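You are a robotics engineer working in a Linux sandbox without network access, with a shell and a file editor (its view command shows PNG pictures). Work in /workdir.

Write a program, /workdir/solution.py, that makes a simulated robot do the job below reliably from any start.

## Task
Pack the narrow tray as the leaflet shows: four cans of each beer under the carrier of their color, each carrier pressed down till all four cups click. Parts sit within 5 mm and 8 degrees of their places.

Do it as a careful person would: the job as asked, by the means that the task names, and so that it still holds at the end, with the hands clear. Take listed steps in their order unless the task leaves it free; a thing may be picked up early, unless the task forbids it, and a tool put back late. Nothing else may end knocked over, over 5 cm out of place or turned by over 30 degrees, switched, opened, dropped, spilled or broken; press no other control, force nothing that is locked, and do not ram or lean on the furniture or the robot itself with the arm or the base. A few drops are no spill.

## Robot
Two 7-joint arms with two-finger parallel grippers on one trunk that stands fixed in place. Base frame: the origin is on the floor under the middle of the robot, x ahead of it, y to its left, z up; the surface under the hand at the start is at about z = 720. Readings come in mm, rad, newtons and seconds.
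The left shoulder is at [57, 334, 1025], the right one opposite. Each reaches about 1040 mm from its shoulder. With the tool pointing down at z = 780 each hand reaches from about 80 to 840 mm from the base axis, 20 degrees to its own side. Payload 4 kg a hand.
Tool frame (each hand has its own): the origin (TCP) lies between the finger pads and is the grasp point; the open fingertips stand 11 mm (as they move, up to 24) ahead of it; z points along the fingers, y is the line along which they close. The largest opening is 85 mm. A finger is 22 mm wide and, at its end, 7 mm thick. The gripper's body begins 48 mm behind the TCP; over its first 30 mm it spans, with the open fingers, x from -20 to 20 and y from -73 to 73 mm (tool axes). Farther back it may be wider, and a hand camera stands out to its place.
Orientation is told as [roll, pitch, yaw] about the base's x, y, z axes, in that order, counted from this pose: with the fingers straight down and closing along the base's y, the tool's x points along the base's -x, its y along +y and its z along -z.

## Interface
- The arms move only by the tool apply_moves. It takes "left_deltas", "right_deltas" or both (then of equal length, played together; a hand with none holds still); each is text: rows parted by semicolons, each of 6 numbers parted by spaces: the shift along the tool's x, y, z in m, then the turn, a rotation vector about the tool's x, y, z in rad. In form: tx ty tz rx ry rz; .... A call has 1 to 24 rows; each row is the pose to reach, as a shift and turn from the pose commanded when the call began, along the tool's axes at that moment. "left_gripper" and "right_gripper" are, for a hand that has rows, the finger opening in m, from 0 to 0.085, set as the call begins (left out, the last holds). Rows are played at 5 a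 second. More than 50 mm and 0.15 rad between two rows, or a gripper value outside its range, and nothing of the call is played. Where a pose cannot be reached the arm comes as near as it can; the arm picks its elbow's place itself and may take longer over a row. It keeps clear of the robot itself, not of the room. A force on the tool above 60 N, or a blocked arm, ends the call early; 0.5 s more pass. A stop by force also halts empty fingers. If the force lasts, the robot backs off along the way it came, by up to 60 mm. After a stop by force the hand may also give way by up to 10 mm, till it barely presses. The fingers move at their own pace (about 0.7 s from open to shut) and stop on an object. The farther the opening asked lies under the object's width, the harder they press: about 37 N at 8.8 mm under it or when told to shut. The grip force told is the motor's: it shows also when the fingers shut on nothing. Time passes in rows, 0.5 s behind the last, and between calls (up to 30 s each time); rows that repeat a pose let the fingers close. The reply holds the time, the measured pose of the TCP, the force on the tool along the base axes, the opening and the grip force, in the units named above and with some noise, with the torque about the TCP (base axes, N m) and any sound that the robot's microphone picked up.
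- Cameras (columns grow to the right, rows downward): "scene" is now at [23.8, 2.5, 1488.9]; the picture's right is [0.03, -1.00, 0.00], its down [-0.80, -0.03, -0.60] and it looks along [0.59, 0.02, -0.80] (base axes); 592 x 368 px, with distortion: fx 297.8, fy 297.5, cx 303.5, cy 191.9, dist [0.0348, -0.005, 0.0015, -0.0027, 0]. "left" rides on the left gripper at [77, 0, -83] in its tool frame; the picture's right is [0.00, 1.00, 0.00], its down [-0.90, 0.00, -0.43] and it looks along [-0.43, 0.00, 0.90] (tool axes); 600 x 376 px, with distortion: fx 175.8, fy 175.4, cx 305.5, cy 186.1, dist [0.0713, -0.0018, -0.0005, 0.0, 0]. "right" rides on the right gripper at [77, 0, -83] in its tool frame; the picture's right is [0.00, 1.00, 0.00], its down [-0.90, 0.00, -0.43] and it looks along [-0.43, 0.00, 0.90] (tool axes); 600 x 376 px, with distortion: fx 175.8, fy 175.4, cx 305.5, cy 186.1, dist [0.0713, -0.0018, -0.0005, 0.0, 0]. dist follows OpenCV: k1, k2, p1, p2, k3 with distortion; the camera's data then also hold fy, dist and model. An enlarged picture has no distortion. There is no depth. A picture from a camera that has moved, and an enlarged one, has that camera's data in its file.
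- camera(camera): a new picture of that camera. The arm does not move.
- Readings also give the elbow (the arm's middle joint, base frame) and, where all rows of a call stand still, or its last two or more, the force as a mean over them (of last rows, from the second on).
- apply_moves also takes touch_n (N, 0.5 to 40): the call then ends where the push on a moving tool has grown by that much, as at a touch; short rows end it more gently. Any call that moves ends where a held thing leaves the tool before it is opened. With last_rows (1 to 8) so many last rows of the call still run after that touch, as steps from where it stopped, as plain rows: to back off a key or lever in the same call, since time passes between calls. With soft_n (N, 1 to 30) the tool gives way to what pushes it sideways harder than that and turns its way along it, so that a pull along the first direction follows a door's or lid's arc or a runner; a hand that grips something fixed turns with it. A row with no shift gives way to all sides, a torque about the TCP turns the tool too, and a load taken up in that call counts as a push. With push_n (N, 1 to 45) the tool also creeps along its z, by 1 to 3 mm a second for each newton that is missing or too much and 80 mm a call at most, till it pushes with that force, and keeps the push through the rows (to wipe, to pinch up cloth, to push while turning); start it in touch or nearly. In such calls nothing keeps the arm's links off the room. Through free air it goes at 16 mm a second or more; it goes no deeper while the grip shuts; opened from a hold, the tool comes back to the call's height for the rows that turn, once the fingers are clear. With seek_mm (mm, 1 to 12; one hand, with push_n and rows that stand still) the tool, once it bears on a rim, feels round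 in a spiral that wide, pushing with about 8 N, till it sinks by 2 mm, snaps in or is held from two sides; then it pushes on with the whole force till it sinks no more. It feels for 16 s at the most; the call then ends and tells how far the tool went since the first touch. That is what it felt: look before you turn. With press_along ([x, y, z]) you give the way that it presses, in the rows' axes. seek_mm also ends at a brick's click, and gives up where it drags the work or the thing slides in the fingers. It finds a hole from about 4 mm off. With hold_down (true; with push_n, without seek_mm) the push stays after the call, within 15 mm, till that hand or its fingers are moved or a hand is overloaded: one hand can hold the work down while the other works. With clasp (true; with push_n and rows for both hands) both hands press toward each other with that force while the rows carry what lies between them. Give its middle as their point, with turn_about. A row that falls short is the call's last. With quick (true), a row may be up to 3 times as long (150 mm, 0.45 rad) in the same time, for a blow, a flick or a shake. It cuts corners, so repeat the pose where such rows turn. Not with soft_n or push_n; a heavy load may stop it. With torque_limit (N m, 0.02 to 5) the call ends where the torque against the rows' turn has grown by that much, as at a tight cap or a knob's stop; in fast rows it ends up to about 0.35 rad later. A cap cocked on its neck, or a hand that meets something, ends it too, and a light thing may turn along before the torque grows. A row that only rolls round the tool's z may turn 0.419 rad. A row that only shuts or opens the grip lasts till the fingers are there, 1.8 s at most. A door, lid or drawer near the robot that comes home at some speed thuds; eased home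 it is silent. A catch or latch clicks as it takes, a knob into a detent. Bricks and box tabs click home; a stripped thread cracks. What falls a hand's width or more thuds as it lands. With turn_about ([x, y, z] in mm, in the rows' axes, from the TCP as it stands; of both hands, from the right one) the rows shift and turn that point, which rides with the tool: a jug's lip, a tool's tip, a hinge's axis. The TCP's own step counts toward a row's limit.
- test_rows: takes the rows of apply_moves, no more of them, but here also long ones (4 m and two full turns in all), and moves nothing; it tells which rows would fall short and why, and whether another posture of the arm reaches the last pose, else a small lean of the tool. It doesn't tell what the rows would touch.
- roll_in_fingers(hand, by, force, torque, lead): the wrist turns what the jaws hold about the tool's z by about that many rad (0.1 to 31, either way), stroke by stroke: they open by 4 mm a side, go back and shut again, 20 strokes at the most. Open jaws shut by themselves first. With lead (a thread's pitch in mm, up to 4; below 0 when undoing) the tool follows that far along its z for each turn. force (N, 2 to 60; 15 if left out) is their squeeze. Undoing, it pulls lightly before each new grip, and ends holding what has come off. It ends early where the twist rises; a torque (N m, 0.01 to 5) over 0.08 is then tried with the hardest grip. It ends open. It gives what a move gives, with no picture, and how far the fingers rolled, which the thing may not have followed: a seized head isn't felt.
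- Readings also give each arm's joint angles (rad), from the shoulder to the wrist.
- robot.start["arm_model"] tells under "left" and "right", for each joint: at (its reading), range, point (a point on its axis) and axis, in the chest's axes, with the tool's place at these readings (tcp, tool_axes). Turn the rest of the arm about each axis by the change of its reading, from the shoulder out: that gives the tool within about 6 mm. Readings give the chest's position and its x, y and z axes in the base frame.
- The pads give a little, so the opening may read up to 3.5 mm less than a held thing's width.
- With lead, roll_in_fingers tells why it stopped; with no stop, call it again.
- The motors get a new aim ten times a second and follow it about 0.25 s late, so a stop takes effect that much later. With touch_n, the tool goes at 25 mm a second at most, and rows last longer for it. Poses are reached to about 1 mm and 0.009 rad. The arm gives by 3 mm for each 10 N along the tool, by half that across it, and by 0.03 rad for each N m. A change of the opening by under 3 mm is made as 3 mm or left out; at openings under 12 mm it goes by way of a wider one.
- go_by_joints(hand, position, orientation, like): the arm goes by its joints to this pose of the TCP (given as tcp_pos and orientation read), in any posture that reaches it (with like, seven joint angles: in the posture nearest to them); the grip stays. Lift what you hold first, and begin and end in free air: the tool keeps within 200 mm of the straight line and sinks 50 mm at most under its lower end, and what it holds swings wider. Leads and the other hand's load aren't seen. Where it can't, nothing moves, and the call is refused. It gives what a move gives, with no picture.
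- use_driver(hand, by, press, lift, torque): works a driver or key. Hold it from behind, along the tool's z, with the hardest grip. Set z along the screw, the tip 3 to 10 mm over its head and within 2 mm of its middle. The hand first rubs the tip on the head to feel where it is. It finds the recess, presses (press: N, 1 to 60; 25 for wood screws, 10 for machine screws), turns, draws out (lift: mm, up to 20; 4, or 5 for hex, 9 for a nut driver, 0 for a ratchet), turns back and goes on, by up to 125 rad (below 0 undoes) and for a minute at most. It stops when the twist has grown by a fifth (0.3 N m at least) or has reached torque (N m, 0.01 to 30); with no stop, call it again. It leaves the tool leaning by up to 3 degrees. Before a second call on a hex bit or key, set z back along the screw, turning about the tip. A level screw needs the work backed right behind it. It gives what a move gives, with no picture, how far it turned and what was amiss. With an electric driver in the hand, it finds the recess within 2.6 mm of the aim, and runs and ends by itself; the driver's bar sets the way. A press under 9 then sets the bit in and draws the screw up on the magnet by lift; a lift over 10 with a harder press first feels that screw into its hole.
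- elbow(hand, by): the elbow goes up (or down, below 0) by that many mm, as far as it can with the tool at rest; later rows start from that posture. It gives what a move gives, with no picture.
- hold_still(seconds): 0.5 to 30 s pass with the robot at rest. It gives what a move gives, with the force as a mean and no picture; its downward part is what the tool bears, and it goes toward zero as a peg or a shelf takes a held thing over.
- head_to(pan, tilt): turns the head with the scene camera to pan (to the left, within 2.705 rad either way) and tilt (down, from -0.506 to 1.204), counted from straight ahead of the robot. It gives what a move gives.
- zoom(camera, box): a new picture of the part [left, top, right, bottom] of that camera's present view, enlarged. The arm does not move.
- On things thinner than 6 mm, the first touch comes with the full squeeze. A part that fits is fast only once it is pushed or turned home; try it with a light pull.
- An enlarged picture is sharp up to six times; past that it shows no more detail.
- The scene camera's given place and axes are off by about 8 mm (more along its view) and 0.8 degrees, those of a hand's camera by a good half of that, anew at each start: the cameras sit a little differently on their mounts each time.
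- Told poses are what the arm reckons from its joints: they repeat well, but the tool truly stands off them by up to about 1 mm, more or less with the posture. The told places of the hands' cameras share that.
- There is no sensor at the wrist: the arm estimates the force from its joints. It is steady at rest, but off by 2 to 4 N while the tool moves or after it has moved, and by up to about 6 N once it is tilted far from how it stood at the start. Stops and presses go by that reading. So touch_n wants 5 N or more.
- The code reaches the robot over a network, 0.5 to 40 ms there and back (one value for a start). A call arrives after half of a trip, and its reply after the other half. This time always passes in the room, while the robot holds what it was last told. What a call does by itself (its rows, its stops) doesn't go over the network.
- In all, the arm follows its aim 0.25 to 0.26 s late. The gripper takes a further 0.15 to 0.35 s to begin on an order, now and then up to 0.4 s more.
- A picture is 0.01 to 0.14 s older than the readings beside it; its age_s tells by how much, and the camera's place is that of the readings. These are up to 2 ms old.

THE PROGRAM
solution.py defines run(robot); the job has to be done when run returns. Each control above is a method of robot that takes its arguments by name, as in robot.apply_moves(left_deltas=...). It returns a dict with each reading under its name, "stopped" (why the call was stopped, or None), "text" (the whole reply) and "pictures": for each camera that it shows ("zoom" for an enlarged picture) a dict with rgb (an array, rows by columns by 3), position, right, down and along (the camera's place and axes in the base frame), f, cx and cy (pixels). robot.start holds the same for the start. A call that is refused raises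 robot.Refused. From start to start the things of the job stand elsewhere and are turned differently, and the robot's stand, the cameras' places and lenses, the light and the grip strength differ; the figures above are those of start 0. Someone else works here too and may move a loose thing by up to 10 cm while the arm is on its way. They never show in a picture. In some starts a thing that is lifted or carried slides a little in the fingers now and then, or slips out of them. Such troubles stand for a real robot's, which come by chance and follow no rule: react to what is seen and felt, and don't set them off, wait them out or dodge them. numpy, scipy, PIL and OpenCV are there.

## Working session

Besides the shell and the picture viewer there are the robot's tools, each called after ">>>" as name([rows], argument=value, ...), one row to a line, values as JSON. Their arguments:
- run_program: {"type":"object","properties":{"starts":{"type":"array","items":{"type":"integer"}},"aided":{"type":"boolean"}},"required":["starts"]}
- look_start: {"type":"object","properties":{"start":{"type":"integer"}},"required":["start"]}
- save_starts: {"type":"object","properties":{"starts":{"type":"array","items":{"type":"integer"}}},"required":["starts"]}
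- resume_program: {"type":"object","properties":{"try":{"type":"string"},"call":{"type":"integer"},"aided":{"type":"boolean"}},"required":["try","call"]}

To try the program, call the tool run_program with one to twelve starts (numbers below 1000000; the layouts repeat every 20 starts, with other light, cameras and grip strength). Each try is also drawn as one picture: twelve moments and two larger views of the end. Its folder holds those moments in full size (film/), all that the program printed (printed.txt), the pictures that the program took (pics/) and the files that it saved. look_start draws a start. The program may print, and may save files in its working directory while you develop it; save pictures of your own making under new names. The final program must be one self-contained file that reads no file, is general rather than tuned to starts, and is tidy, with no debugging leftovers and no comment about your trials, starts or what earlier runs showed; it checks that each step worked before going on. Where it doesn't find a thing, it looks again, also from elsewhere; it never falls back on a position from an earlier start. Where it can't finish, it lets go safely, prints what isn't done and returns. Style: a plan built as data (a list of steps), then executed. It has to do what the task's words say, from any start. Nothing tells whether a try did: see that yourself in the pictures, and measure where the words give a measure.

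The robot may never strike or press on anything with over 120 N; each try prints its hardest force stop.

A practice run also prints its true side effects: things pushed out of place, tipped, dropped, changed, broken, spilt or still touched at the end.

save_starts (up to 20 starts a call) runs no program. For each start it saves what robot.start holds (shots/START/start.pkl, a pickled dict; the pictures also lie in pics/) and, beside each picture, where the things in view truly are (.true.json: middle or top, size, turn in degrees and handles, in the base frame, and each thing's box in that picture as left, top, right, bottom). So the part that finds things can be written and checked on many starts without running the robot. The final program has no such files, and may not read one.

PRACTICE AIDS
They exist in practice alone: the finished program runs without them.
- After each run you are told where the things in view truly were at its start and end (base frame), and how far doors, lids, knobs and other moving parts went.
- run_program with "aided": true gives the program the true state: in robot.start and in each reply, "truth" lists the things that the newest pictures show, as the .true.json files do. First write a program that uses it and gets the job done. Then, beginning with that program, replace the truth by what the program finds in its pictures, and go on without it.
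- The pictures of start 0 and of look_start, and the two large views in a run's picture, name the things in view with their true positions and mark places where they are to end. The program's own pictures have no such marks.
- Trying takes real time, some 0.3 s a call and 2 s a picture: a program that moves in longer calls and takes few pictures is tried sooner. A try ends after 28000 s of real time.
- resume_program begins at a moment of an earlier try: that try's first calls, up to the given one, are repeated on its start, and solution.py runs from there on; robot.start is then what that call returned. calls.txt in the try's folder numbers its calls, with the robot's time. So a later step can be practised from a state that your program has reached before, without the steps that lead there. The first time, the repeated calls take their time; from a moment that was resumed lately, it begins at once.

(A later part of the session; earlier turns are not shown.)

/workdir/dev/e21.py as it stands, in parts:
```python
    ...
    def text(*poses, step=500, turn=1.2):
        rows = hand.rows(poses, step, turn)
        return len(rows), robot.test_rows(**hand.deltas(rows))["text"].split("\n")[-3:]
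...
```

>>> run_program(starts=[120,121,122,123,124,125,126,127,128,129])

```text
start 120: the program ran to its end; ended at 748 s after 579 calls; force stops 0; side effects: none; picture: runs/075_start120/film.png
truly, at the start (base frame, mm): 
truly, at the end (base frame, mm): narrow can tray middle [581.0, 7.0, 750.0], turned -87.0 degrees; orange can carrier middle [575.0, 141.0, 883.0], turned -88.0 degrees; blue can carrier middle [582.0, 6.0, 883.0], turned -86.0 degrees; white can carrier middle [589.0, -126.0, 883.0], turned -87.0 degrees; amber ale can middle [607.0, 176.0, 802.0], turned -11.0 degrees; amber ale can middle [541.0, 173.0, 802.0], turned -140.0 degrees; amber ale can middle [610.0, 109.0, 802.0], turned 93.0 degrees; amber ale can middle [543.0, 106.0, 802.0], turned 53.0 degrees; pale ale can middle [547.0, 38.0, 802.0], turned 63.0 degrees; pale ale can middle [613.0, 42.0, 802.0], turned -1.0 degrees; pale ale can middle [551.0, -29.0, 802.0], turned 111.0 degrees; pale ale can middle [617.0, -25.0, 802.0], turned -58.0 degrees; wheat beer can middle [554.0, -95.0, 802.0], turned -170.0 degrees; wheat beer can middle [620.0, -91.0, 802.0], turned -30.0 degrees; wheat beer can middle [624.0, -157.0, 802.0], turned -165.0 degrees; wheat beer can middle [558.0, -161.0, 802.0], turned 110.0 degrees
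The tray is packed and all twelve cups have clicked.

start 121: the program ran to its end; ended at 738 s after 575 calls; force stops 0; side effects: none; picture: runs/075_start121/film.png
truly, at the start (base frame, mm): 
truly, at the end (base frame, mm): narrow can tray middle [495.0, 33.0, 750.0], turned 81.0 degrees; orange can carrier middle [517.0, 165.0, 883.0], turned -98.0 degrees; blue can carrier middle [495.0, 32.0, 883.0], turned -99.0 degrees; white can carrier middle [474.0, -99.0, 883.0], turned -99.0 degrees; amber ale can middle [489.0, 202.0, 802.0], turned -17.0 degrees; amber ale can middle [555.0, 193.0, 802.0], turned -101.0 degrees; amber ale can middle [480.0, 136.0, 802.0], turned 58.0 degrees; amber ale can middle [546.0, 127.0, 802.0], turned 35.0 degrees; pale ale can middle [467.0, 70.0, 802.0], turned 66.0 degrees; pale ale can middle [533.0, 59.0, 802.0], turned 8.0 degrees; pale ale can middle [457.0, 4.0, 802.0], turned -173.0 degrees; pale ale can middle [522.0, -6.0, 802.0], turned 48.0 degrees; wheat beer can middle [446.0, -61.0, 802.0], turned -172.0 degrees; wheat beer can middle [512.0, -72.0, 802.0], turned -160.0 degrees; wheat beer can middle [502.0, -137.0, 802.0], turned -125.0 degrees; wheat beer can middle [436.0, -127.0, 802.0], turned 146.0 degrees
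Setback while trying to stand two cans of their beer in column 2 of the tray: the right hand was stopped: stopped in row 4 (right hand): the held thing left the tool; the commanded pose is now the measured one
The tray is packed and all twelve cups have clicked.

start 122: the program ran to its end; ended at 754 s after 583 calls; force stops 0; side effects: none; picture: runs/075_start122/film.png
truly, at the start (base frame, mm): 
truly, at the end (base frame, mm): narrow can tray middle [622.0, -21.0, 750.0], turned -92.0 degrees; orange can carrier middle [627.0, 113.0, 883.0], turned -91.0 degrees; blue can carrier middle [622.0, -20.0, 883.0], turned -92.0 degrees; white can carrier middle [619.0, -154.0, 883.0], turned -92.0 degrees; amber ale can middle [595.0, 147.0, 802.0], turned -6.0 degrees; amber ale can middle [662.0, 145.0, 802.0], turned -148.0 degrees; amber ale can middle [660.0, 79.0, 802.0], turned -125.0 degrees; amber ale can middle [593.0, 80.0, 802.0], turned 61.0 degrees; pale ale can middle [656.0, 12.0, 802.0], turned 119.0 degrees; pale ale can middle [590.0, 14.0, 802.0], turned 18.0 degrees; pale ale can middle [654.0, -55.0, 802.0], turned 103.0 degrees; pale ale can middle [588.0, -53.0, 802.0], turned -53.0 degrees; wheat beer can middle [587.0, -119.0, 802.0], turned -166.0 degrees; wheat beer can middle [654.0, -122.0, 802.0], turned -56.0 degrees; wheat beer can middle [651.0, -189.0, 802.0], turned -155.0 degrees; wheat beer can middle [584.0, -186.0, 802.0], turned 62.0 degrees
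The tray is packed and all twelve cups have clicked.

start 123: the program ran to its end; ended at 777 s after 589 calls; force stops 0; side effects: none; picture: runs/075_start123/film.png
truly, at the start (base frame, mm): 
truly, at the end (base frame, mm): narrow can tray middle [524.0, 97.0, 750.0], turned 105.0 degrees; orange can carrier middle [490.0, 226.0, 883.0], turned -74.0 degrees; blue can carrier middle [525.0, 96.0, 883.0], turned -75.0 degrees; white can carrier middle [559.0, -32.0, 883.0], turned -75.0 degrees; amber ale can middle [449.0, 248.0, 802.0], turned -21.0 degrees; amber ale can middle [513.0, 267.0, 802.0], turned -112.0 degrees; amber ale can middle [531.0, 203.0, 802.0], turned 96.0 degrees; amber ale can middle [467.0, 184.0, 802.0], turned 20.0 degrees; pale ale can middle [548.0, 137.0, 802.0], turned -18.0 degrees; pale ale can middle [484.0, 119.0, 802.0], turned 46.0 degrees; pale ale can middle [565.0, 73.0, 802.0], turned 115.0 degrees; pale ale can middle [501.0, 55.0, 802.0], turned -71.0 degrees; wheat beer can middle [582.0, 9.0, 802.0], turned -157.0 degrees; wheat beer can middle [518.0, -9.0, 802.0], turned 141.0 degrees; wheat beer can middle [535.0, -73.0, 802.0], turned -64.0 degrees; wheat beer can middle [599.0, -56.0, 802.0], turned 77.0 degrees
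Setback while trying to stand two cans of their beer in column 3 of the tray: the left hand was stopped: stopped in row 5 (left hand): the held thing left the tool; the commanded pose is now the measured one
The tray is packed and all twelve cups have clicked.

start 124: the program ran to its end; ended at 753 s after 577 calls; force stops 0; side effects: none; picture: runs/075_start124/film.png
truly, at the start (base frame, mm): 
truly, at the end (base frame, mm): narrow can tray middle [581.0, -89.0, 750.0], turned -90.0 degrees; orange can carrier middle [582.0, 45.0, 883.0], turned -90.0 degrees; blue can carrier middle [581.0, -89.0, 883.0], turned -90.0 degrees; white can carrier middle [583.0, -222.0, 883.0], turned -90.0 degrees; amber ale can middle [616.0, 78.0, 802.0], turned -7.0 degrees; amber ale can middle [549.0, 78.0, 802.0], turned -125.0 degrees; amber ale can middle [549.0, 11.0, 802.0], turned -59.0 degrees; amber ale can middle [616.0, 11.0, 802.0], turned -34.0 degrees; pale ale can middle [614.0, -55.0, 802.0], turned -52.0 degrees; pale ale can middle [548.0, -56.0, 802.0], turned 12.0 degrees; pale ale can middle [615.0, -122.0, 802.0], turned 106.0 degrees; pale ale can middle [548.0, -122.0, 802.0], turned -86.0 degrees; wheat beer can middle [550.0, -189.0, 802.0], turned 164.0 degrees; wheat beer can middle [616.0, -189.0, 802.0], turned -27.0 degrees; wheat beer can middle [549.0, -255.0, 802.0], turned -106.0 degrees; wheat beer can middle [616.0, -256.0, 802.0], turned 49.0 degrees
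Setback while trying to lay its carrier on the middle four cans: the fingers met something on the way down to the ring
The tray is packed and all twelve cups have clicked.

start 125: the program ran to its end; ended at 773 s after 595 calls; force stops 0; side effects: none; picture: runs/075_start125/film.png
truly, at the start (base frame, mm): 
truly, at the end (base frame, mm): narrow can tray middle [541.0, -24.0, 750.0], turned -87.0 degrees; orange can carrier middle [536.0, 110.0, 883.0], turned -86.0 degrees; blue can carrier middle [542.0, -23.0, 883.0], turned -87.0 degrees; white can carrier middle [549.0, -157.0, 883.0], turned -87.0 degrees; amber ale can middle [567.0, 146.0, 802.0], turned -15.0 degrees; amber ale can middle [501.0, 141.0, 802.0], turned -166.0 degrees; amber ale can middle [505.0, 75.0, 802.0], turned -54.0 degrees; amber ale can middle [572.0, 79.0, 802.0], turned -40.0 degrees; pale ale can middle [507.0, 8.0, 802.0], turned 56.0 degrees; pale ale can middle [574.0, 12.0, 802.0], turned 43.0 degrees; pale ale can middle [510.0, -58.0, 802.0], turned 116.0 degrees; pale ale can middle [577.0, -55.0, 802.0], turned -30.0 degrees; wheat beer can middle [514.0, -125.0, 802.0], turned -178.0 degrees; wheat beer can middle [581.0, -122.0, 802.0], turned -85.0 degrees; wheat beer can middle [517.0, -192.0, 802.0], turned -138.0 degrees; wheat beer can middle [584.0, -188.0, 802.0], turned 88.0 degrees
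Setback while trying to stand two cans of their beer in column 5 of the tray: the left hand was stopped: stopped in row 5 (left hand): the held thing left the tool; the commanded pose is now the measured one
The tray is packed and all twelve cups have clicked.

start 126: the program ran to its end; ended at 770 s after 598 calls; force stops 0; side effects: none; picture: runs/075_start126/film.png
truly, at the start (base frame, mm): 
truly, at the end (base frame, mm): narrow can tray middle [544.0, -29.0, 750.0], turned -91.0 degrees; orange can carrier middle [548.0, 105.0, 883.0], turned -91.0 degrees; blue can carrier middle [545.0, -28.0, 883.0], turned -91.0 degrees; white can carrier middle [543.0, -162.0, 883.0], turned -92.0 degrees; amber ale can middle [515.0, 138.0, 802.0], turned -18.0 degrees; amber ale can middle [582.0, 138.0, 802.0], turned -106.0 degrees; amber ale can middle [581.0, 71.0, 802.0], turned -67.0 degrees; amber ale can middle [515.0, 72.0, 802.0], turned 42.0 degrees; pale ale can middle [513.0, 6.0, 802.0], turned 26.0 degrees; pale ale can middle [579.0, 4.0, 802.0], turned 50.0 degrees; pale ale can middle [578.0, -62.0, 802.0], turned 116.0 degrees; pale ale can middle [511.0, -61.0, 802.0], turned -49.0 degrees; wheat beer can middle [577.0, -129.0, 802.0], turned -41.0 degrees; wheat beer can middle [511.0, -127.0, 802.0], turned 132.0 degrees; wheat beer can middle [509.0, -194.0, 802.0], turned -127.0 degrees; wheat beer can middle [575.0, -196.0, 802.0], turned 74.0 degrees
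The tray is packed and all twelve cups have clicked.

start 127: the program ran to its end; ended at 852 s after 671 calls; force stops 0; side effects: none; picture: runs/075_start127/film.png
truly, at the start (base frame, mm): 
truly, at the end (base frame, mm): narrow can tray middle [476.0, 50.0, 750.0], turned -86.0 degrees; orange can carrier middle [469.0, 183.0, 883.0], turned -86.0 degrees; blue can carrier middle [477.0, 50.0, 883.0], turned -86.0 degrees; white can carrier middle [485.0, -83.0, 883.0], turned -86.0 degrees; amber ale can middle [433.0, 214.0, 802.0], turned -4.0 degrees; amber ale can middle [499.0, 219.0, 802.0], turned -174.0 degrees; amber ale can middle [504.0, 152.0, 802.0], turned 31.0 degrees; amber ale can middle [438.0, 147.0, 802.0], turned 52.0 degrees; pale ale can middle [442.0, 81.0, 802.0], turned 74.0 degrees; pale ale can middle [508.0, 85.0, 802.0], turned 22.0 degrees; pale ale can middle [446.0, 14.0, 802.0], turned 98.0 degrees; pale ale can middle [513.0, 19.0, 802.0], turned -79.0 degrees; wheat beer can middle [450.0, -52.0, 802.0], turned 170.0 degrees; wheat beer can middle [516.0, -47.0, 802.0], turned 132.0 degrees; wheat beer can middle [454.0, -118.0, 802.0], turned -141.0 degrees; wheat beer can middle [520.0, -114.0, 802.0], turned 107.0 degrees
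Setback while trying to stand two cans of their beer in column 5 of the tray: the left hand was stopped: stopped in row 14 (left hand): the held thing left the tool; the commanded pose is now the measured one
The tray is packed and all twelve cups have clicked.

start 128: the program ran to its end; ended at 731 s after 575 calls; force stops 0; side effects: none; picture: runs/075_start128/film.png
truly, at the start (base frame, mm): 
truly, at the end (base frame, mm): narrow can tray middle [512.0, 29.0, 750.0], turned -90.0 degrees; orange can carrier middle [512.0, 162.0, 883.0], turned -89.0 degrees; blue can carrier middle [513.0, 28.0, 883.0], turned -88.0 degrees; white can carrier middle [513.0, -105.0, 883.0], turned -89.0 degrees; amber ale can middle [478.0, 195.0, 802.0], turned -14.0 degrees; amber ale can middle [545.0, 196.0, 802.0], turned -150.0 degrees; amber ale can middle [546.0, 129.0, 802.0], turned 31.0 degrees; amber ale can middle [479.0, 128.0, 802.0], turned 42.0 degrees; pale ale can middle [546.0, 62.0, 802.0], turned 84.0 degrees; pale ale can middle [479.0, 61.0, 802.0], turned -15.0 degrees; pale ale can middle [548.0, -4.0, 802.0], turned 108.0 degrees; pale ale can middle [481.0, -6.0, 802.0], turned 13.0 degrees; wheat beer can middle [480.0, -72.0, 802.0], turned -89.0 degrees; wheat beer can middle [546.0, -71.0, 802.0], turned -107.0 degrees; wheat beer can middle [481.0, -139.0, 802.0], turned -119.0 degrees; wheat beer can middle [547.0, -138.0, 802.0], turned 95.0 degrees
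The tray is packed and all twelve cups have clicked.

start 129: the program ran to its end; ended at 743 s after 572 calls; force stops 0; side effects: none; picture: runs/075_start129/film.png
truly, at the start (base frame, mm): 
truly, at the end (base frame, mm): narrow can tray middle [464.0, 54.0, 750.0], turned -91.0 degrees; orange can carrier middle [468.0, 188.0, 883.0], turned -92.0 degrees; blue can carrier middle [465.0, 52.0, 883.0], turned -92.0 degrees; white can carrier middle [460.0, -82.0, 883.0], turned -91.0 degrees; amber ale can middle [503.0, 220.0, 802.0], turned -14.0 degrees; amber ale can middle [436.0, 222.0, 802.0], turned -118.0 degrees; amber ale can middle [434.0, 155.0, 802.0], turned 20.0 degrees; amber ale can middle [501.0, 154.0, 802.0], turned -63.0 degrees; pale ale can middle [499.0, 84.0, 802.0], turned 73.0 degrees; pale ale can middle [433.0, 86.0, 802.0], turned 93.0 degrees; pale ale can middle [497.0, 18.0, 802.0], turned 110.0 degrees; pale ale can middle [431.0, 20.0, 802.0], turned 38.0 degrees; wheat beer can middle [428.0, -48.0, 802.0], turned 169.0 degrees; wheat beer can middle [494.0, -49.0, 802.0], turned -117.0 degrees; wheat beer can middle [426.0, -114.0, 802.0], turned -146.0 degrees; wheat beer can middle [493.0, -116.0, 802.0], turned 38.0 degrees
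The tray is packed and all twelve cups have clicked.
```

```bash
cd /workdir; md5sum solution.py dev/old/v56/solution_final.py; ls runs/075_start124 runs/075_start124/film; ls runs/075_start124/pics | tail -40; cat mont.py; grep -n "" runs/075_start124/calls.txt | sed -n 470,530p | cut -c1-220
```

```text
3d2b80a54e20c0b3e0a2ba3d84802c33  solution.py
3d2b80a54e20c0b3e0a2ba3d84802c33  dev/old/v56/solution_final.py
runs/075_start124:
calls.txt
film
film.png
pics
printed.txt
solution.py

runs/075_start124/film:
00_0s.png
01_32s.png
02_62s.png
03_96s.png
04_142s.png
05_178s.png
06_251s.png
07_316s.png
08_442s.png
09_606s.png
10_675s.png
11_753s.png
527_zoom.json
527_zoom.png
534_zoom.json
534_zoom.png
535_zoom.json
535_zoom.png
536_zoom.json
536_zoom.png
539_zoom.json
539_zoom.png
544_zoom.json
544_zoom.png
555_zoom.json
555_zoom.png
556_zoom.json
556_zoom.png
557_zoom.json
557_zoom.png
580_zoom.json
580_zoom.png
581_zoom.json
581_zoom.png
582_zoom.json
582_zoom.png
585_zoom.json
585_zoom.png
590_zoom.json
590_zoom.png
601_zoom.json
601_zoom.png
602_zoom.json
602_zoom.png
603_zoom.json
603_zoom.png
626_zoom.json
626_zoom.png
627_zoom.json
627_zoom.png
628_zoom.json
628_zoom.png
import sys
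from PIL import Image
out=sys.argv[1]; n=int(sys.argv[2]); sc=float(sys.argv[3]); fs=sys.argv[4:]
ims=[Image.open(f).convert('RGB') for f in fs]
ims=[m.resize((int(m.width*sc),int(m.height*sc)),Image.LANCZOS) for m in ims]
w=max(m.width for m in ims);h=max(m.height for m in ims)
W=Image.new('RGB',(w*n,h*((len(ims)+n-1)//n)))
for i,m in enumerate(ims): W.paste(m,((i%n)*w,(i//n)*h))
W.save(out)
470:470 591.6 s apply_moves
471:471 595.2 s apply_moves
472:472 596.1 s apply_moves
473:473 597.0 s apply_moves
474:474 597.0 s test_rows
475:475 600.9 s apply_moves
476:476 600.9 s zoom
477:477 600.9 s zoom
478:478 602.2 s zoom
479:479 602.6 s test_rows
480:480 605.3 s apply_moves
481:481 605.3 s zoom
482:482 606.5 s apply_moves
483:483 608.3 s apply_moves
484:484 610.4 s apply_moves
485:485 610.4 s test_rows
486:486 612.6 s apply_moves
487:487 612.6 s zoom
488:488 612.6 s zoom
489:489 613.8 s zoom
490:490 614.2 s test_rows
491:491 617.1 s apply_moves
492:492 617.1 s zoom
493:493 618.3 s apply_moves
494:494 620.0 s apply_moves
495:495 622.1 s apply_moves
496:496 626.0 s apply_moves
497:497 626.0 s zoom
498:498 631.6 s apply_moves
499:499 632.5 s apply_moves
500:500 633.4 s apply_moves
501:501 634.3 s apply_moves
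502:502 636.9 s apply_moves
503:503 638.8 s apply_moves
504:504 640.1 s apply_moves
505:505 640.1 s test_rows
506:506 643.0 s apply_moves
507:507 643.0 s zoom
508:508 643.0 s zoom
509:509 644.2 s zoom
510:510 644.5 s test_rows
511:511 647.8 s apply_moves
512:512 649.1 s apply_moves
513:513 651.4 s apply_moves
514:514 655.1 s apply_moves
515:515 656.0 s apply_moves
516:516 657.3 s apply_moves
517:517 659.5 s apply_moves
518:518 662.9 s apply_moves
519:519 663.8 s apply_moves
520:520 665.1 s apply_moves
521:521 667.0 s apply_moves
522:522 670.0 s apply_moves
523:523 671.0 s apply_moves
524:524 672.3 s apply_moves
525:525 674.5 s apply_moves
526:526 677.8 s apply_moves
527:527 678.7 s apply_moves
528:528 679.6 s apply_moves
529:529 679.6 s test_rows
530:530 682.5 s apply_moves
```

```bash
cd /workdir; python3 - <<'EOF'
from PIL import Image, ImageDraw
ims=[]
for s in range(120,130):
    m=Image.open(f'runs/075_start{s}/film.png').convert('RGB')
    import glob
    f=sorted(glob.glob(f'runs/075_start{s}/film/*.png'))[-1]
    m=Image.open(f).convert('RGB')
    w,h=m.size
    c=m.crop((int(w*.22),int(h*.12),int(w*.78),int(h*.85))).resize((480,390),Image.LANCZOS)
    ImageDraw.Draw(c).text((4,4),str(s),fill=(255,255,0))
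    ims.append(c)
W=Image.new('RGB',(480*4,390*3))
for i,m in enumerate(ims): W.paste(m,((i%4)*480,(i//4)*390))
W.save('/tmp/ends075.png')
EOF
cat dev/p5_hand.py
```

```text
# ---------------------------------------------------------------- hands

TOOL_DOWN = np.diag([-1.0, 1.0, -1.0])


class Setback(Exception):
    """A step didn't go as planned; it is tried again from a fresh look."""


@functools.lru_cache(maxsize=4096)
def tool_axes(yaw, tilt, roll):
    return Rotation.from_euler("xyz", [roll, -tilt, yaw]).as_matrix() @ TOOL_DOWN


@dataclass
class Pose:
    """A pose of the TCP; `tilt` leans the hand toward its camera, about the closing line."""
    place: np.ndarray
    yaw: float
    tilt: float = 0.0
    roll: float = 0.0

    @property
    def angles(self):
        return np.array([self.yaw, self.tilt, self.roll])

    @property
    def axes(self):
        return tool_axes(self.yaw, self.tilt, self.roll)

    def shifted(self, x=0.0, y=0.0, z=0.0):
        return replace(self, place=self.place + [x, y, z])

    def at(self, z):
        return replace(self, place=lifted(self.place, z))


def fingertip(opening):
    """How far the fingertips stand ahead of the TCP."""
    return math.sqrt(57.15 ** 2 - (opening / 2 - 5.9) ** 2) - 33.0


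def gripper_boxes(opening):
    """Pads, their backs, knuckles and links as (low corner, high corner) in the tool's axes."""
    tip, half = fingertip(opening), opening / 2
    finger = np.array([[[-11, half, tip - 38], [11, half + 7.5, tip]],
                       [[-8, half + 7, tip - 38], [8, half + 14.5, tip - 6]],
                       [[-19.5, half + 1, tip - 50], [19.5, half + 16, tip - 37]],
                       [[-14, half + 14, tip - 100], [14, half + 34, tip - 43]],
                       [[-19.5, 0, -85], [19.5, half + 8, min(-48, tip - 50)]]])
    return np.concatenate([finger, np.sort(finger * [1, -1, 1], 1)])


def gripper_outline(opening):
    """Points on the lower edges of the fingers, the camera, the gripper's base and the wrist."""
    boxes = np.r_[gripper_boxes(opening), [[[67, -16, -115], [98, 16, -83]], [[-38, -38, -150], [38, 38, -85]],
                                           [[-44, -44, -215], [90, 44, -155]]]]
    shares = np.stack(np.meshgrid([0, 0.5, 1], [0, 0.5, 1], [0.5, 1]), -1).reshape(-1, 3)
    return (boxes[:, :1] + shares * (boxes[:, 1:] - boxes[:, :1])).reshape(-1, 3)


def zoom_box(view, points, least=100):
    """The part of the view that holds the points, as a box for an enlarged picture."""
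    pixels = view.project(np.reshape(points, (-1, 3)))
    pixels = np.clip(pixels[pixels[:, 0] > -9e3] if (pixels[:, 0] > -9e3).any() else pixels, 0, view.size)
    shape = view.size / view.size[0]
    half = min(max(least, *(np.ptp(pixels, axis=0) / shape)), view.size[0]) * shape / 2
    middle = np.clip((pixels.min(0) + pixels.max(0)) / 2, half, view.size - half)
    return [int(value) for value in (*(middle - half), *(middle + half))]


def around(points, reach):
    return np.reshape(points, (-1, 1, 3)) + lifted(unit(np.arange(8) * math.pi / 4) * reach, 0.0)


class Hand:
    def __init__(self, robot, name):
        self.robot, self.name, self.side = robot, name, 1 if name == "left" else -1
        self.reply, self.load, self.trail, self.clicks = robot.start, None, [], 0
        self.aim = self.measured_pose()
        joints = robot.start["arm_model"][name]
        shoulder, elbow, wrist = np.array(joints["point"])[[1, 3, 5]]
        self.shoulder = shoulder + robot.start["chest position"]
        self.span, self.length = norm(elbow - shoulder) + norm(wrist - elbow), norm(joints["tcp"] - wrist)
        self.mount, self.bias = np.zeros(6), np.zeros(2)
        self.lens = View(robot.start["pictures"][name])
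        place, axes = self.measured()
        self.lens_on_tool = (self.lens.place - place) @ axes, axes.T @ self.lens.axes

    def reading(self, what):
        return np.array(self.reply[f"{self.name}_{what}"], float)

    def own_yaw(self, yaw):
        """A yaw as this arm's wrist gets to it."""
        return wrapped(yaw - self.side * 1.4) + self.side * 1.4

    def measured_pose(self):
        roll, pitch, yaw = self.reading("orientation")
        return Pose(self.reading("tcp_pos"), self.own_yaw(yaw), -pitch, roll)

    def measured(self):
        here = self.measured_pose()
        return here.place, here.axes

    def to_base(self, point):
        place, axes = self.measured()
        return place + axes @ point

    def to_tool(self, point):
        place, axes = self.measured()
        return (point - place) @ axes

    def heading(self, place):
        return bearing(place - self.shoulder)

    def twist(self, pose):
        """How far a pose turns the wrist from the arm's heading; its stop lies a little below zero."""
        return self.side * (pose.yaw - self.heading(pose.place))

    def slack(self, pose):
        """How far, in mm, a pose lies within the arm's easy range."""
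        stretch, twist = norm(pose.place - self.length * pose.axes[:, 2] - self.shoulder), self.twist(pose)
        return min(self.span - 12 - stretch, stretch - 262, 200 * (twist + 0.45), 200 * (3.6 - twist))

    def rows(self, poses, step, turn):
        rows = []
        for a, b in zip([self.aim, *poses], poses):
            count = max(1, math.ceil(max(norm(b.place - a.place) / step, norm(b.angles - a.angles) / turn)))
            rows += [Pose(a.place + (b.place - a.place) * k, *a.angles + (b.angles - a.angles) * k)
                     for k in np.arange(1, count + 1) / count]
        return rows

    def deltas(self, rows):
        axes = self.aim.axes
        steps = [np.r_[(row.place - self.aim.place) @ axes / 1000, Rotation.from_matrix(axes.T @ row.axes).as_rotvec()]
                 for row in rows]
        return {f"{self.name}_deltas": "; ".join(" ".join(f"{value:.6f}" for value in step) for step in steps)}

    def reaches(self, *poses):
        return "fall short" not in self.robot.test_rows(**self.deltas(self.rows(poses, 500, 1.2)))["text"]

    def play(self, rows, opening=None, **options):
        """Plays the rows; gives the reason if they were stopped."""
        if opening is not None:
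            options[f"{self.name}_gripper"] = opening / 1000
        self.reply = self.robot.apply_moves(**self.deltas(rows), **options)
        self.clicks += str(self.reply.get("heard")).count("snap")
        debug_reply(self.reply)
        stopped, start, end, here = self.reply["stopped"], self.aim, rows[-1], self.measured_pose()
        cut_short = "out of reach" in self.reply["text"]
        self.aim = here if stopped or cut_short else end
        if stopped and "lies on the row's line" in stopped:
            way = (end.place - start.place) / max(norm(end.place - start.place), 1e-6)
            self.aim = replace(end, place=start.place + way * ((here.place - start.place) @ way))
        return stopped or ("its aim is out of reach" if cut_short and self.miss(end) > 8 else None)

    def miss(self, pose):
        """How far the tool is from a pose, a turn counted by what it does 100 mm away."""
        here = self.measured_pose()
        return max(norm(pose.place - here.place), 100 * norm(pose.angles - here.angles))

    def glide(self, rows, opening=None):
        for first in range(0, len(rows), 24):
            stopped = self.play(rows[first:first + 24], opening)
            if stopped:
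                raise Setback(f"the {self.name} hand was stopped: {stopped}")

    def move(self, *poses, opening=None, step=40.0):
        """Moves through free air, and reckons on from where the tool then stands."""
        for way in (poses, poses[-1:], poses[-1:]):
            self.glide(self.rows(way, step, 0.13) + [poses[-1]], opening)
            if self.miss(poses[-1]) < 3.5:
                self.aim = replace(self.aim, place=self.reading("tcp_pos"))
                return
            debug("short", self.reading("tcp_pos") - poses[-1].place, self.miss(poses[-1]), self.measured_pose().angles - self.aim.angles, self.reading("joint angles"))
            self.glide([self.aim] * 3)
            self.aim = self.measured_pose()
        raise Setback(f"the {self.name} hand fell short of its aim")

    def swing_to(self, pose, joints):
        """Goes to a pose by the joints, in the posture nearest to the given one."""
        self.reply = self.robot.go_by_joints(hand=self.name, position=pose.place.tolist(),
                                             orientation=[0.0, -pose.tilt, pose.yaw], like=joints)
        self.aim = pose
        if self.reply["stopped"] or norm(self.reading("tcp_pos") - pose.place) > 5:
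            self.aim = self.measured_pose()
            raise Setback(f"the {self.name} arm didn't get to its rest")

    def feel(self, pose, force, step=10.0):
        """Moves slowly toward a pose; tells whether something was touched on the way."""
        rows = self.rows([pose], step, 0.1)
        for first in range(0, len(rows), 24):
            stopped = self.play(rows[first:first + 24], touch_n=force)
            if stopped and "as much as was asked" not in stopped:
                raise Setback(f"the {self.name} hand was stopped: {stopped}")
            if stopped:
                return True
        return False

    def grip(self, opening):
        self.play([self.aim] * 5, opening)

    def take(self, load, opening, width):
        """Closes the fingers on a thing of known width; the trail that it is carried along begins here."""
        self.load, self.trail = load, [self.aim]
        self.grip(opening)
        if not self.holds(width):
            raise Setback(f"the {self.name} fingers didn't close on what they were to take")

    def holds(self, width):
        return abs(self.reading("grip_width") - width) < 3.5

    def carry(self, poses, step):
        """Lifts the load straight up to the height of the poses and takes it along them."""
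        self.trail += [self.aim.at(poses[0].place[2])] * 2 + poses
        self.move(*self.trail[1:], step=step)

    def put_back(self):
        """Takes the load back along its trail and lets it down where it was taken."""
        home, *way = self.trail
        if way and norm((self.aim.place - home.place)[:2]) > 3:
            last = max(0, np.argmin([norm((pose.place - self.aim.place)[:2]) for pose in way]) - 2)
            self.move(self.aim.at(way[last].place[2]), *way[last::-1], step=26.0)
        self.feel(home.shifted(z=-3), 6.0)

    def centre(self, point, xy, within=0.35):
        """Brings a point that rides with the tool over a place on the table."""
        for _ in range(3):
            miss = xy[:2] - self.to_base(point)[:2]
            if norm(miss) < within:
                break
            self.move(self.aim.shifted(*miss), step=10.0)

    def lens_at(self, place, axes):
        """The hand's camera as it stands when the tool has this place and these axes."""
        self.lens.told_place, self.lens.told_axes = place + axes @ self.lens_on_tool[0], axes @ self.lens_on_tool[1]
        self.lens.remount(self.mount)
        return self.lens

    def look(self, points):
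        """A picture from the hand's camera, enlarged to the points."""
        place, axes = self.measured()
        box = zoom_box(self.lens_at(place, axes), points)
        view = View(self.robot.zoom(camera=self.name, box=box)["pictures"]["zoom"], self.mount)
        view.gripper = place, axes, gripper_boxes(float(self.reading("grip_width")))
        return view
```

View /tmp/ends075.png

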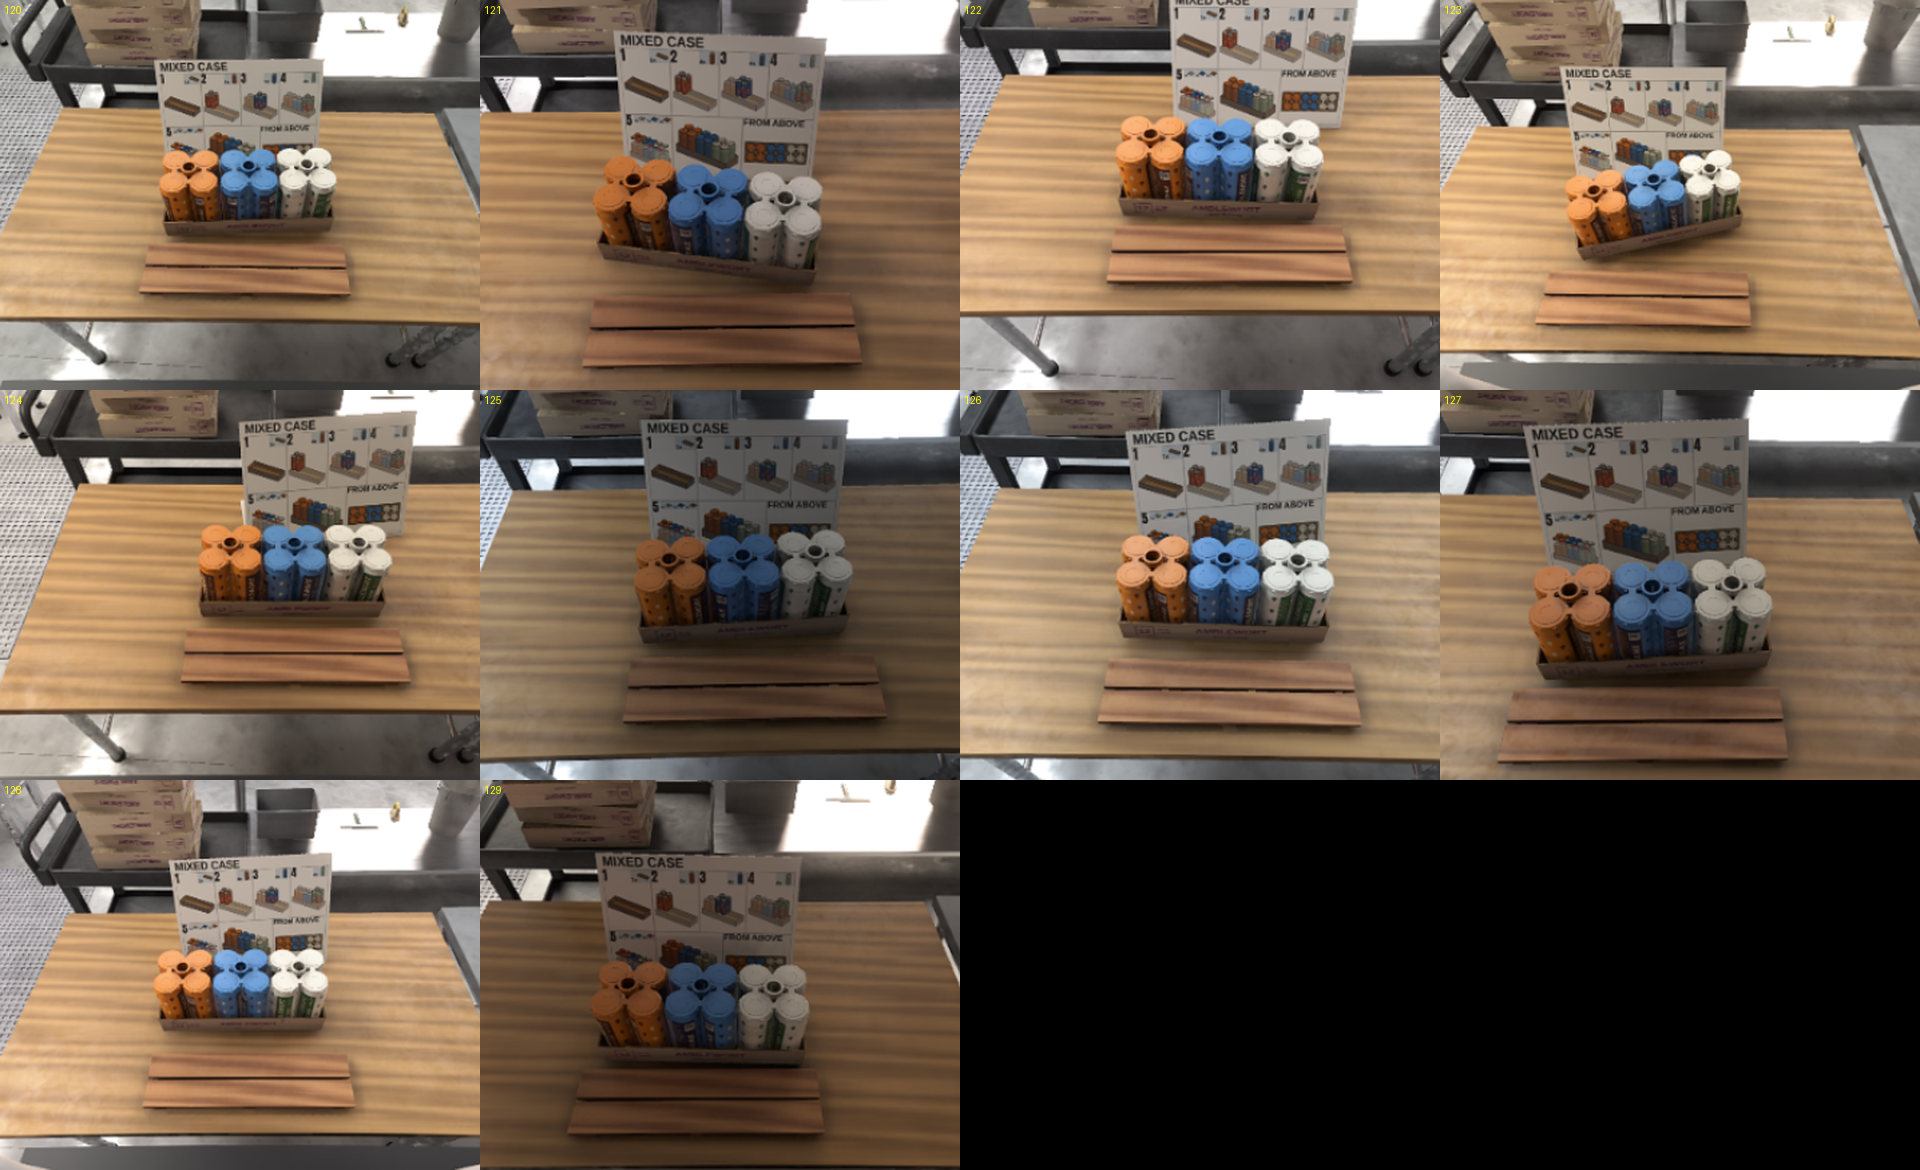

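```bash
cd /workdir; ls runs/075_start124/pics | grep png | tail -26 | tr '\n' ' '; python3 mont.py /tmp/m.png 2 1.4 runs/075_start124/pics/527_zoom.png runs/075_start124/pics/539_zoom.png; cat runs/075_start124/pics/527_zoom.json; echo; cat runs/075_start124/pics/539_zoom.json; ls shots | tr '\n' ' '
```

```text
497_zoom.png 498_zoom.png 499_zoom.png 522_zoom.png 523_zoom.png 524_zoom.png 527_zoom.png 534_zoom.png 535_zoom.png 536_zoom.png 539_zoom.png 544_zoom.png 555_zoom.png 556_zoom.png 557_zoom.png 580_zoom.png 581_zoom.png 582_zoom.png 585_zoom.png 590_zoom.png 601_zoom.png 602_zoom.png 603_zoom.png 626_zoom.png 627_zoom.png 628_zoom.png {"position": [326.9, -253.9, 937.0], "right": [0.0017, 1.0, 0.0009], "down": [0.9026, -0.0019, 0.4304], "along": [0.4304, 0.0001, -0.9026], "f": 433.5, "cx": 301.0, "cy": 241.7, "age_s": 0.036}
{"position": [330.3, -224.5, 934.6], "right": [0.0042, 1.0, 0.0004], "down": [0.9004, -0.0039, 0.4352], "along": [0.4352, -0.0015, -0.9004], "f": 430.9, "cx": 299.9, "cy": 242.5, "age_s": 0.041}0 1 10 101 11 12 13 14 15 16 17 18 19 2 3 34 4 5 6 60 61 62 63 64 65 66 67 7 8 9 
```

View /tmp/m.png

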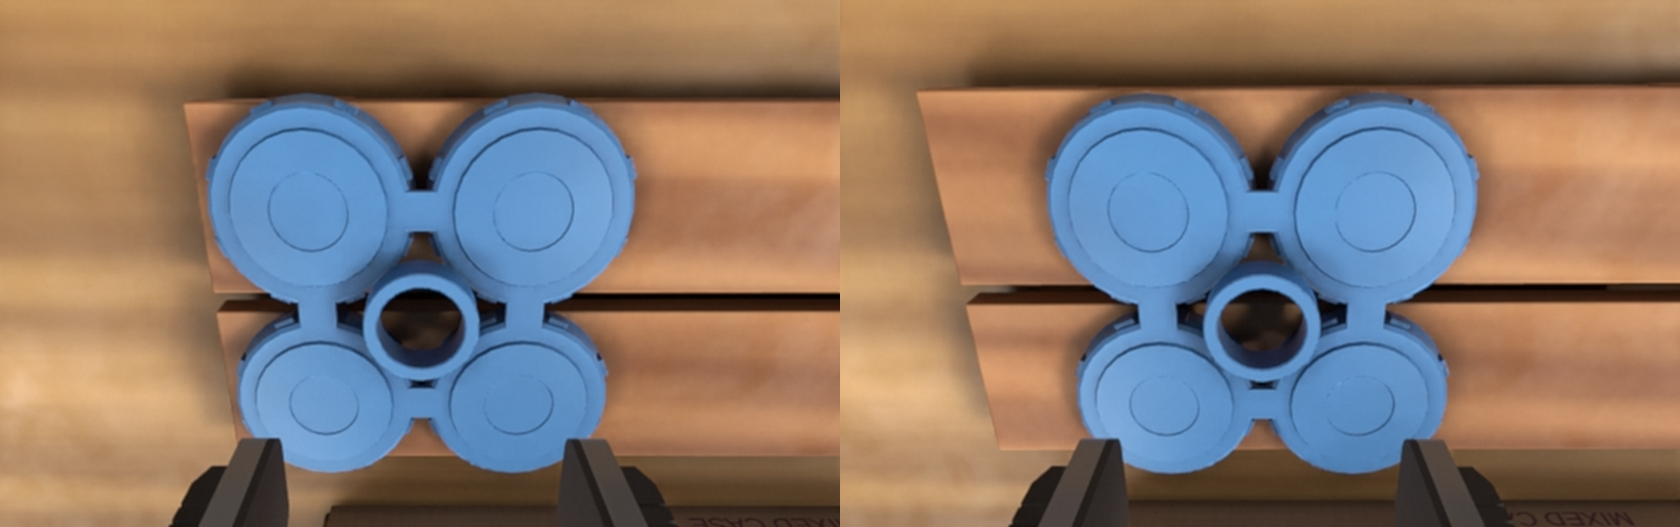

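```bash
cd /workdir; cat > solution.py <<'EOF'
def run(robot):
    print({k: v for k, v in robot.start.items() if k in ("time_s", "right_tcp_pos", "right_contact_force", "stopped")})
    reply = robot.camera(camera="right")
    for thing in reply.get("truth", []):
        if "carrier" in str(thing):
            print(thing)
EOF
```

```text
(no output)
```

>>> resume_program(try="075_start124", call=482, aided=true)

```text
start 124: the program ran to its end; ended at 607 s after 1 calls; force stops 0; side effects: none; picture: runs/076_start124/film.png
truly, at the start (base frame, mm): 
truly, at the end (base frame, mm): narrow can tray middle [580.0, -90.0, 750.0], turned -90.0 degrees; orange can carrier middle [581.0, 44.0, 883.0], turned -90.0 degrees; blue can carrier middle [409.0, -225.0, 751.0], turned -90.0 degrees; white can carrier middle [405.0, 75.0, 751.0], turned -90.0 degrees; amber ale can middle [615.0, 77.0, 802.0], turned -7.0 degrees; amber ale can middle [548.0, 77.0, 802.0], turned -125.0 degrees; amber ale can middle [548.0, 11.0, 802.0], turned -59.0 degrees; amber ale can middle [615.0, 10.0, 802.0], turned -34.0 degrees; pale ale can middle [614.0, -57.0, 802.0], turned -53.0 degrees; pale ale can middle [546.0, -57.0, 802.0], turned 12.0 degrees; pale ale can middle [613.0, -123.0, 802.0], turned 106.0 degrees; pale ale can middle [546.0, -123.0, 802.0], turned -87.0 degrees; wheat beer can middle [546.0, -189.0, 802.0], turned 165.0 degrees; wheat beer can middle [614.0, -191.0, 802.0], turned -27.0 degrees; wheat beer can middle [546.0, -258.0, 802.0], turned -106.0 degrees; wheat beer can middle [613.0, -257.0, 802.0], turned 49.0 degrees
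{'stopped': None, 'time_s': 606.5, 'right_tcp_pos': [403.8, -255.5, 796.9], 'right_contact_force': [0.2, 1.0, 1.4]}
{'name': 'orange can carrier', 'centre': [581.0, 44.0, 883.0], 'size': [127.0, 127.0, 22.0], 'yaw': -90.0, 'tilt': 180, 'foot_top_z': [872.0, 894.0]}
{'name': 'blue can carrier', 'centre': [409.0, -225.0, 751.0], 'size': [127.0, 127.0, 22.0], 'yaw': -90.0, 'tilt': 180, 'foot_top_z': [740.0, 762.0]}
{'name': 'white can carrier', 'centre': [405.0, 75.0, 751.0], 'size': [127.0, 127.0, 22.0], 'yaw': -90.0, 'tilt': 180, 'foot_top_z': [740.0, 762.0]}
```

```bash
cd /workdir; cp dev/old/v56/solution_final.py solution.py; md5sum solution.py; ls runs | tail -2; ls runs/076*/pics | tail
```

```text
3d2b80a54e20c0b3e0a2ba3d84802c33  solution.py
075_start129
076_start124
531_right.json
531_right.png
```

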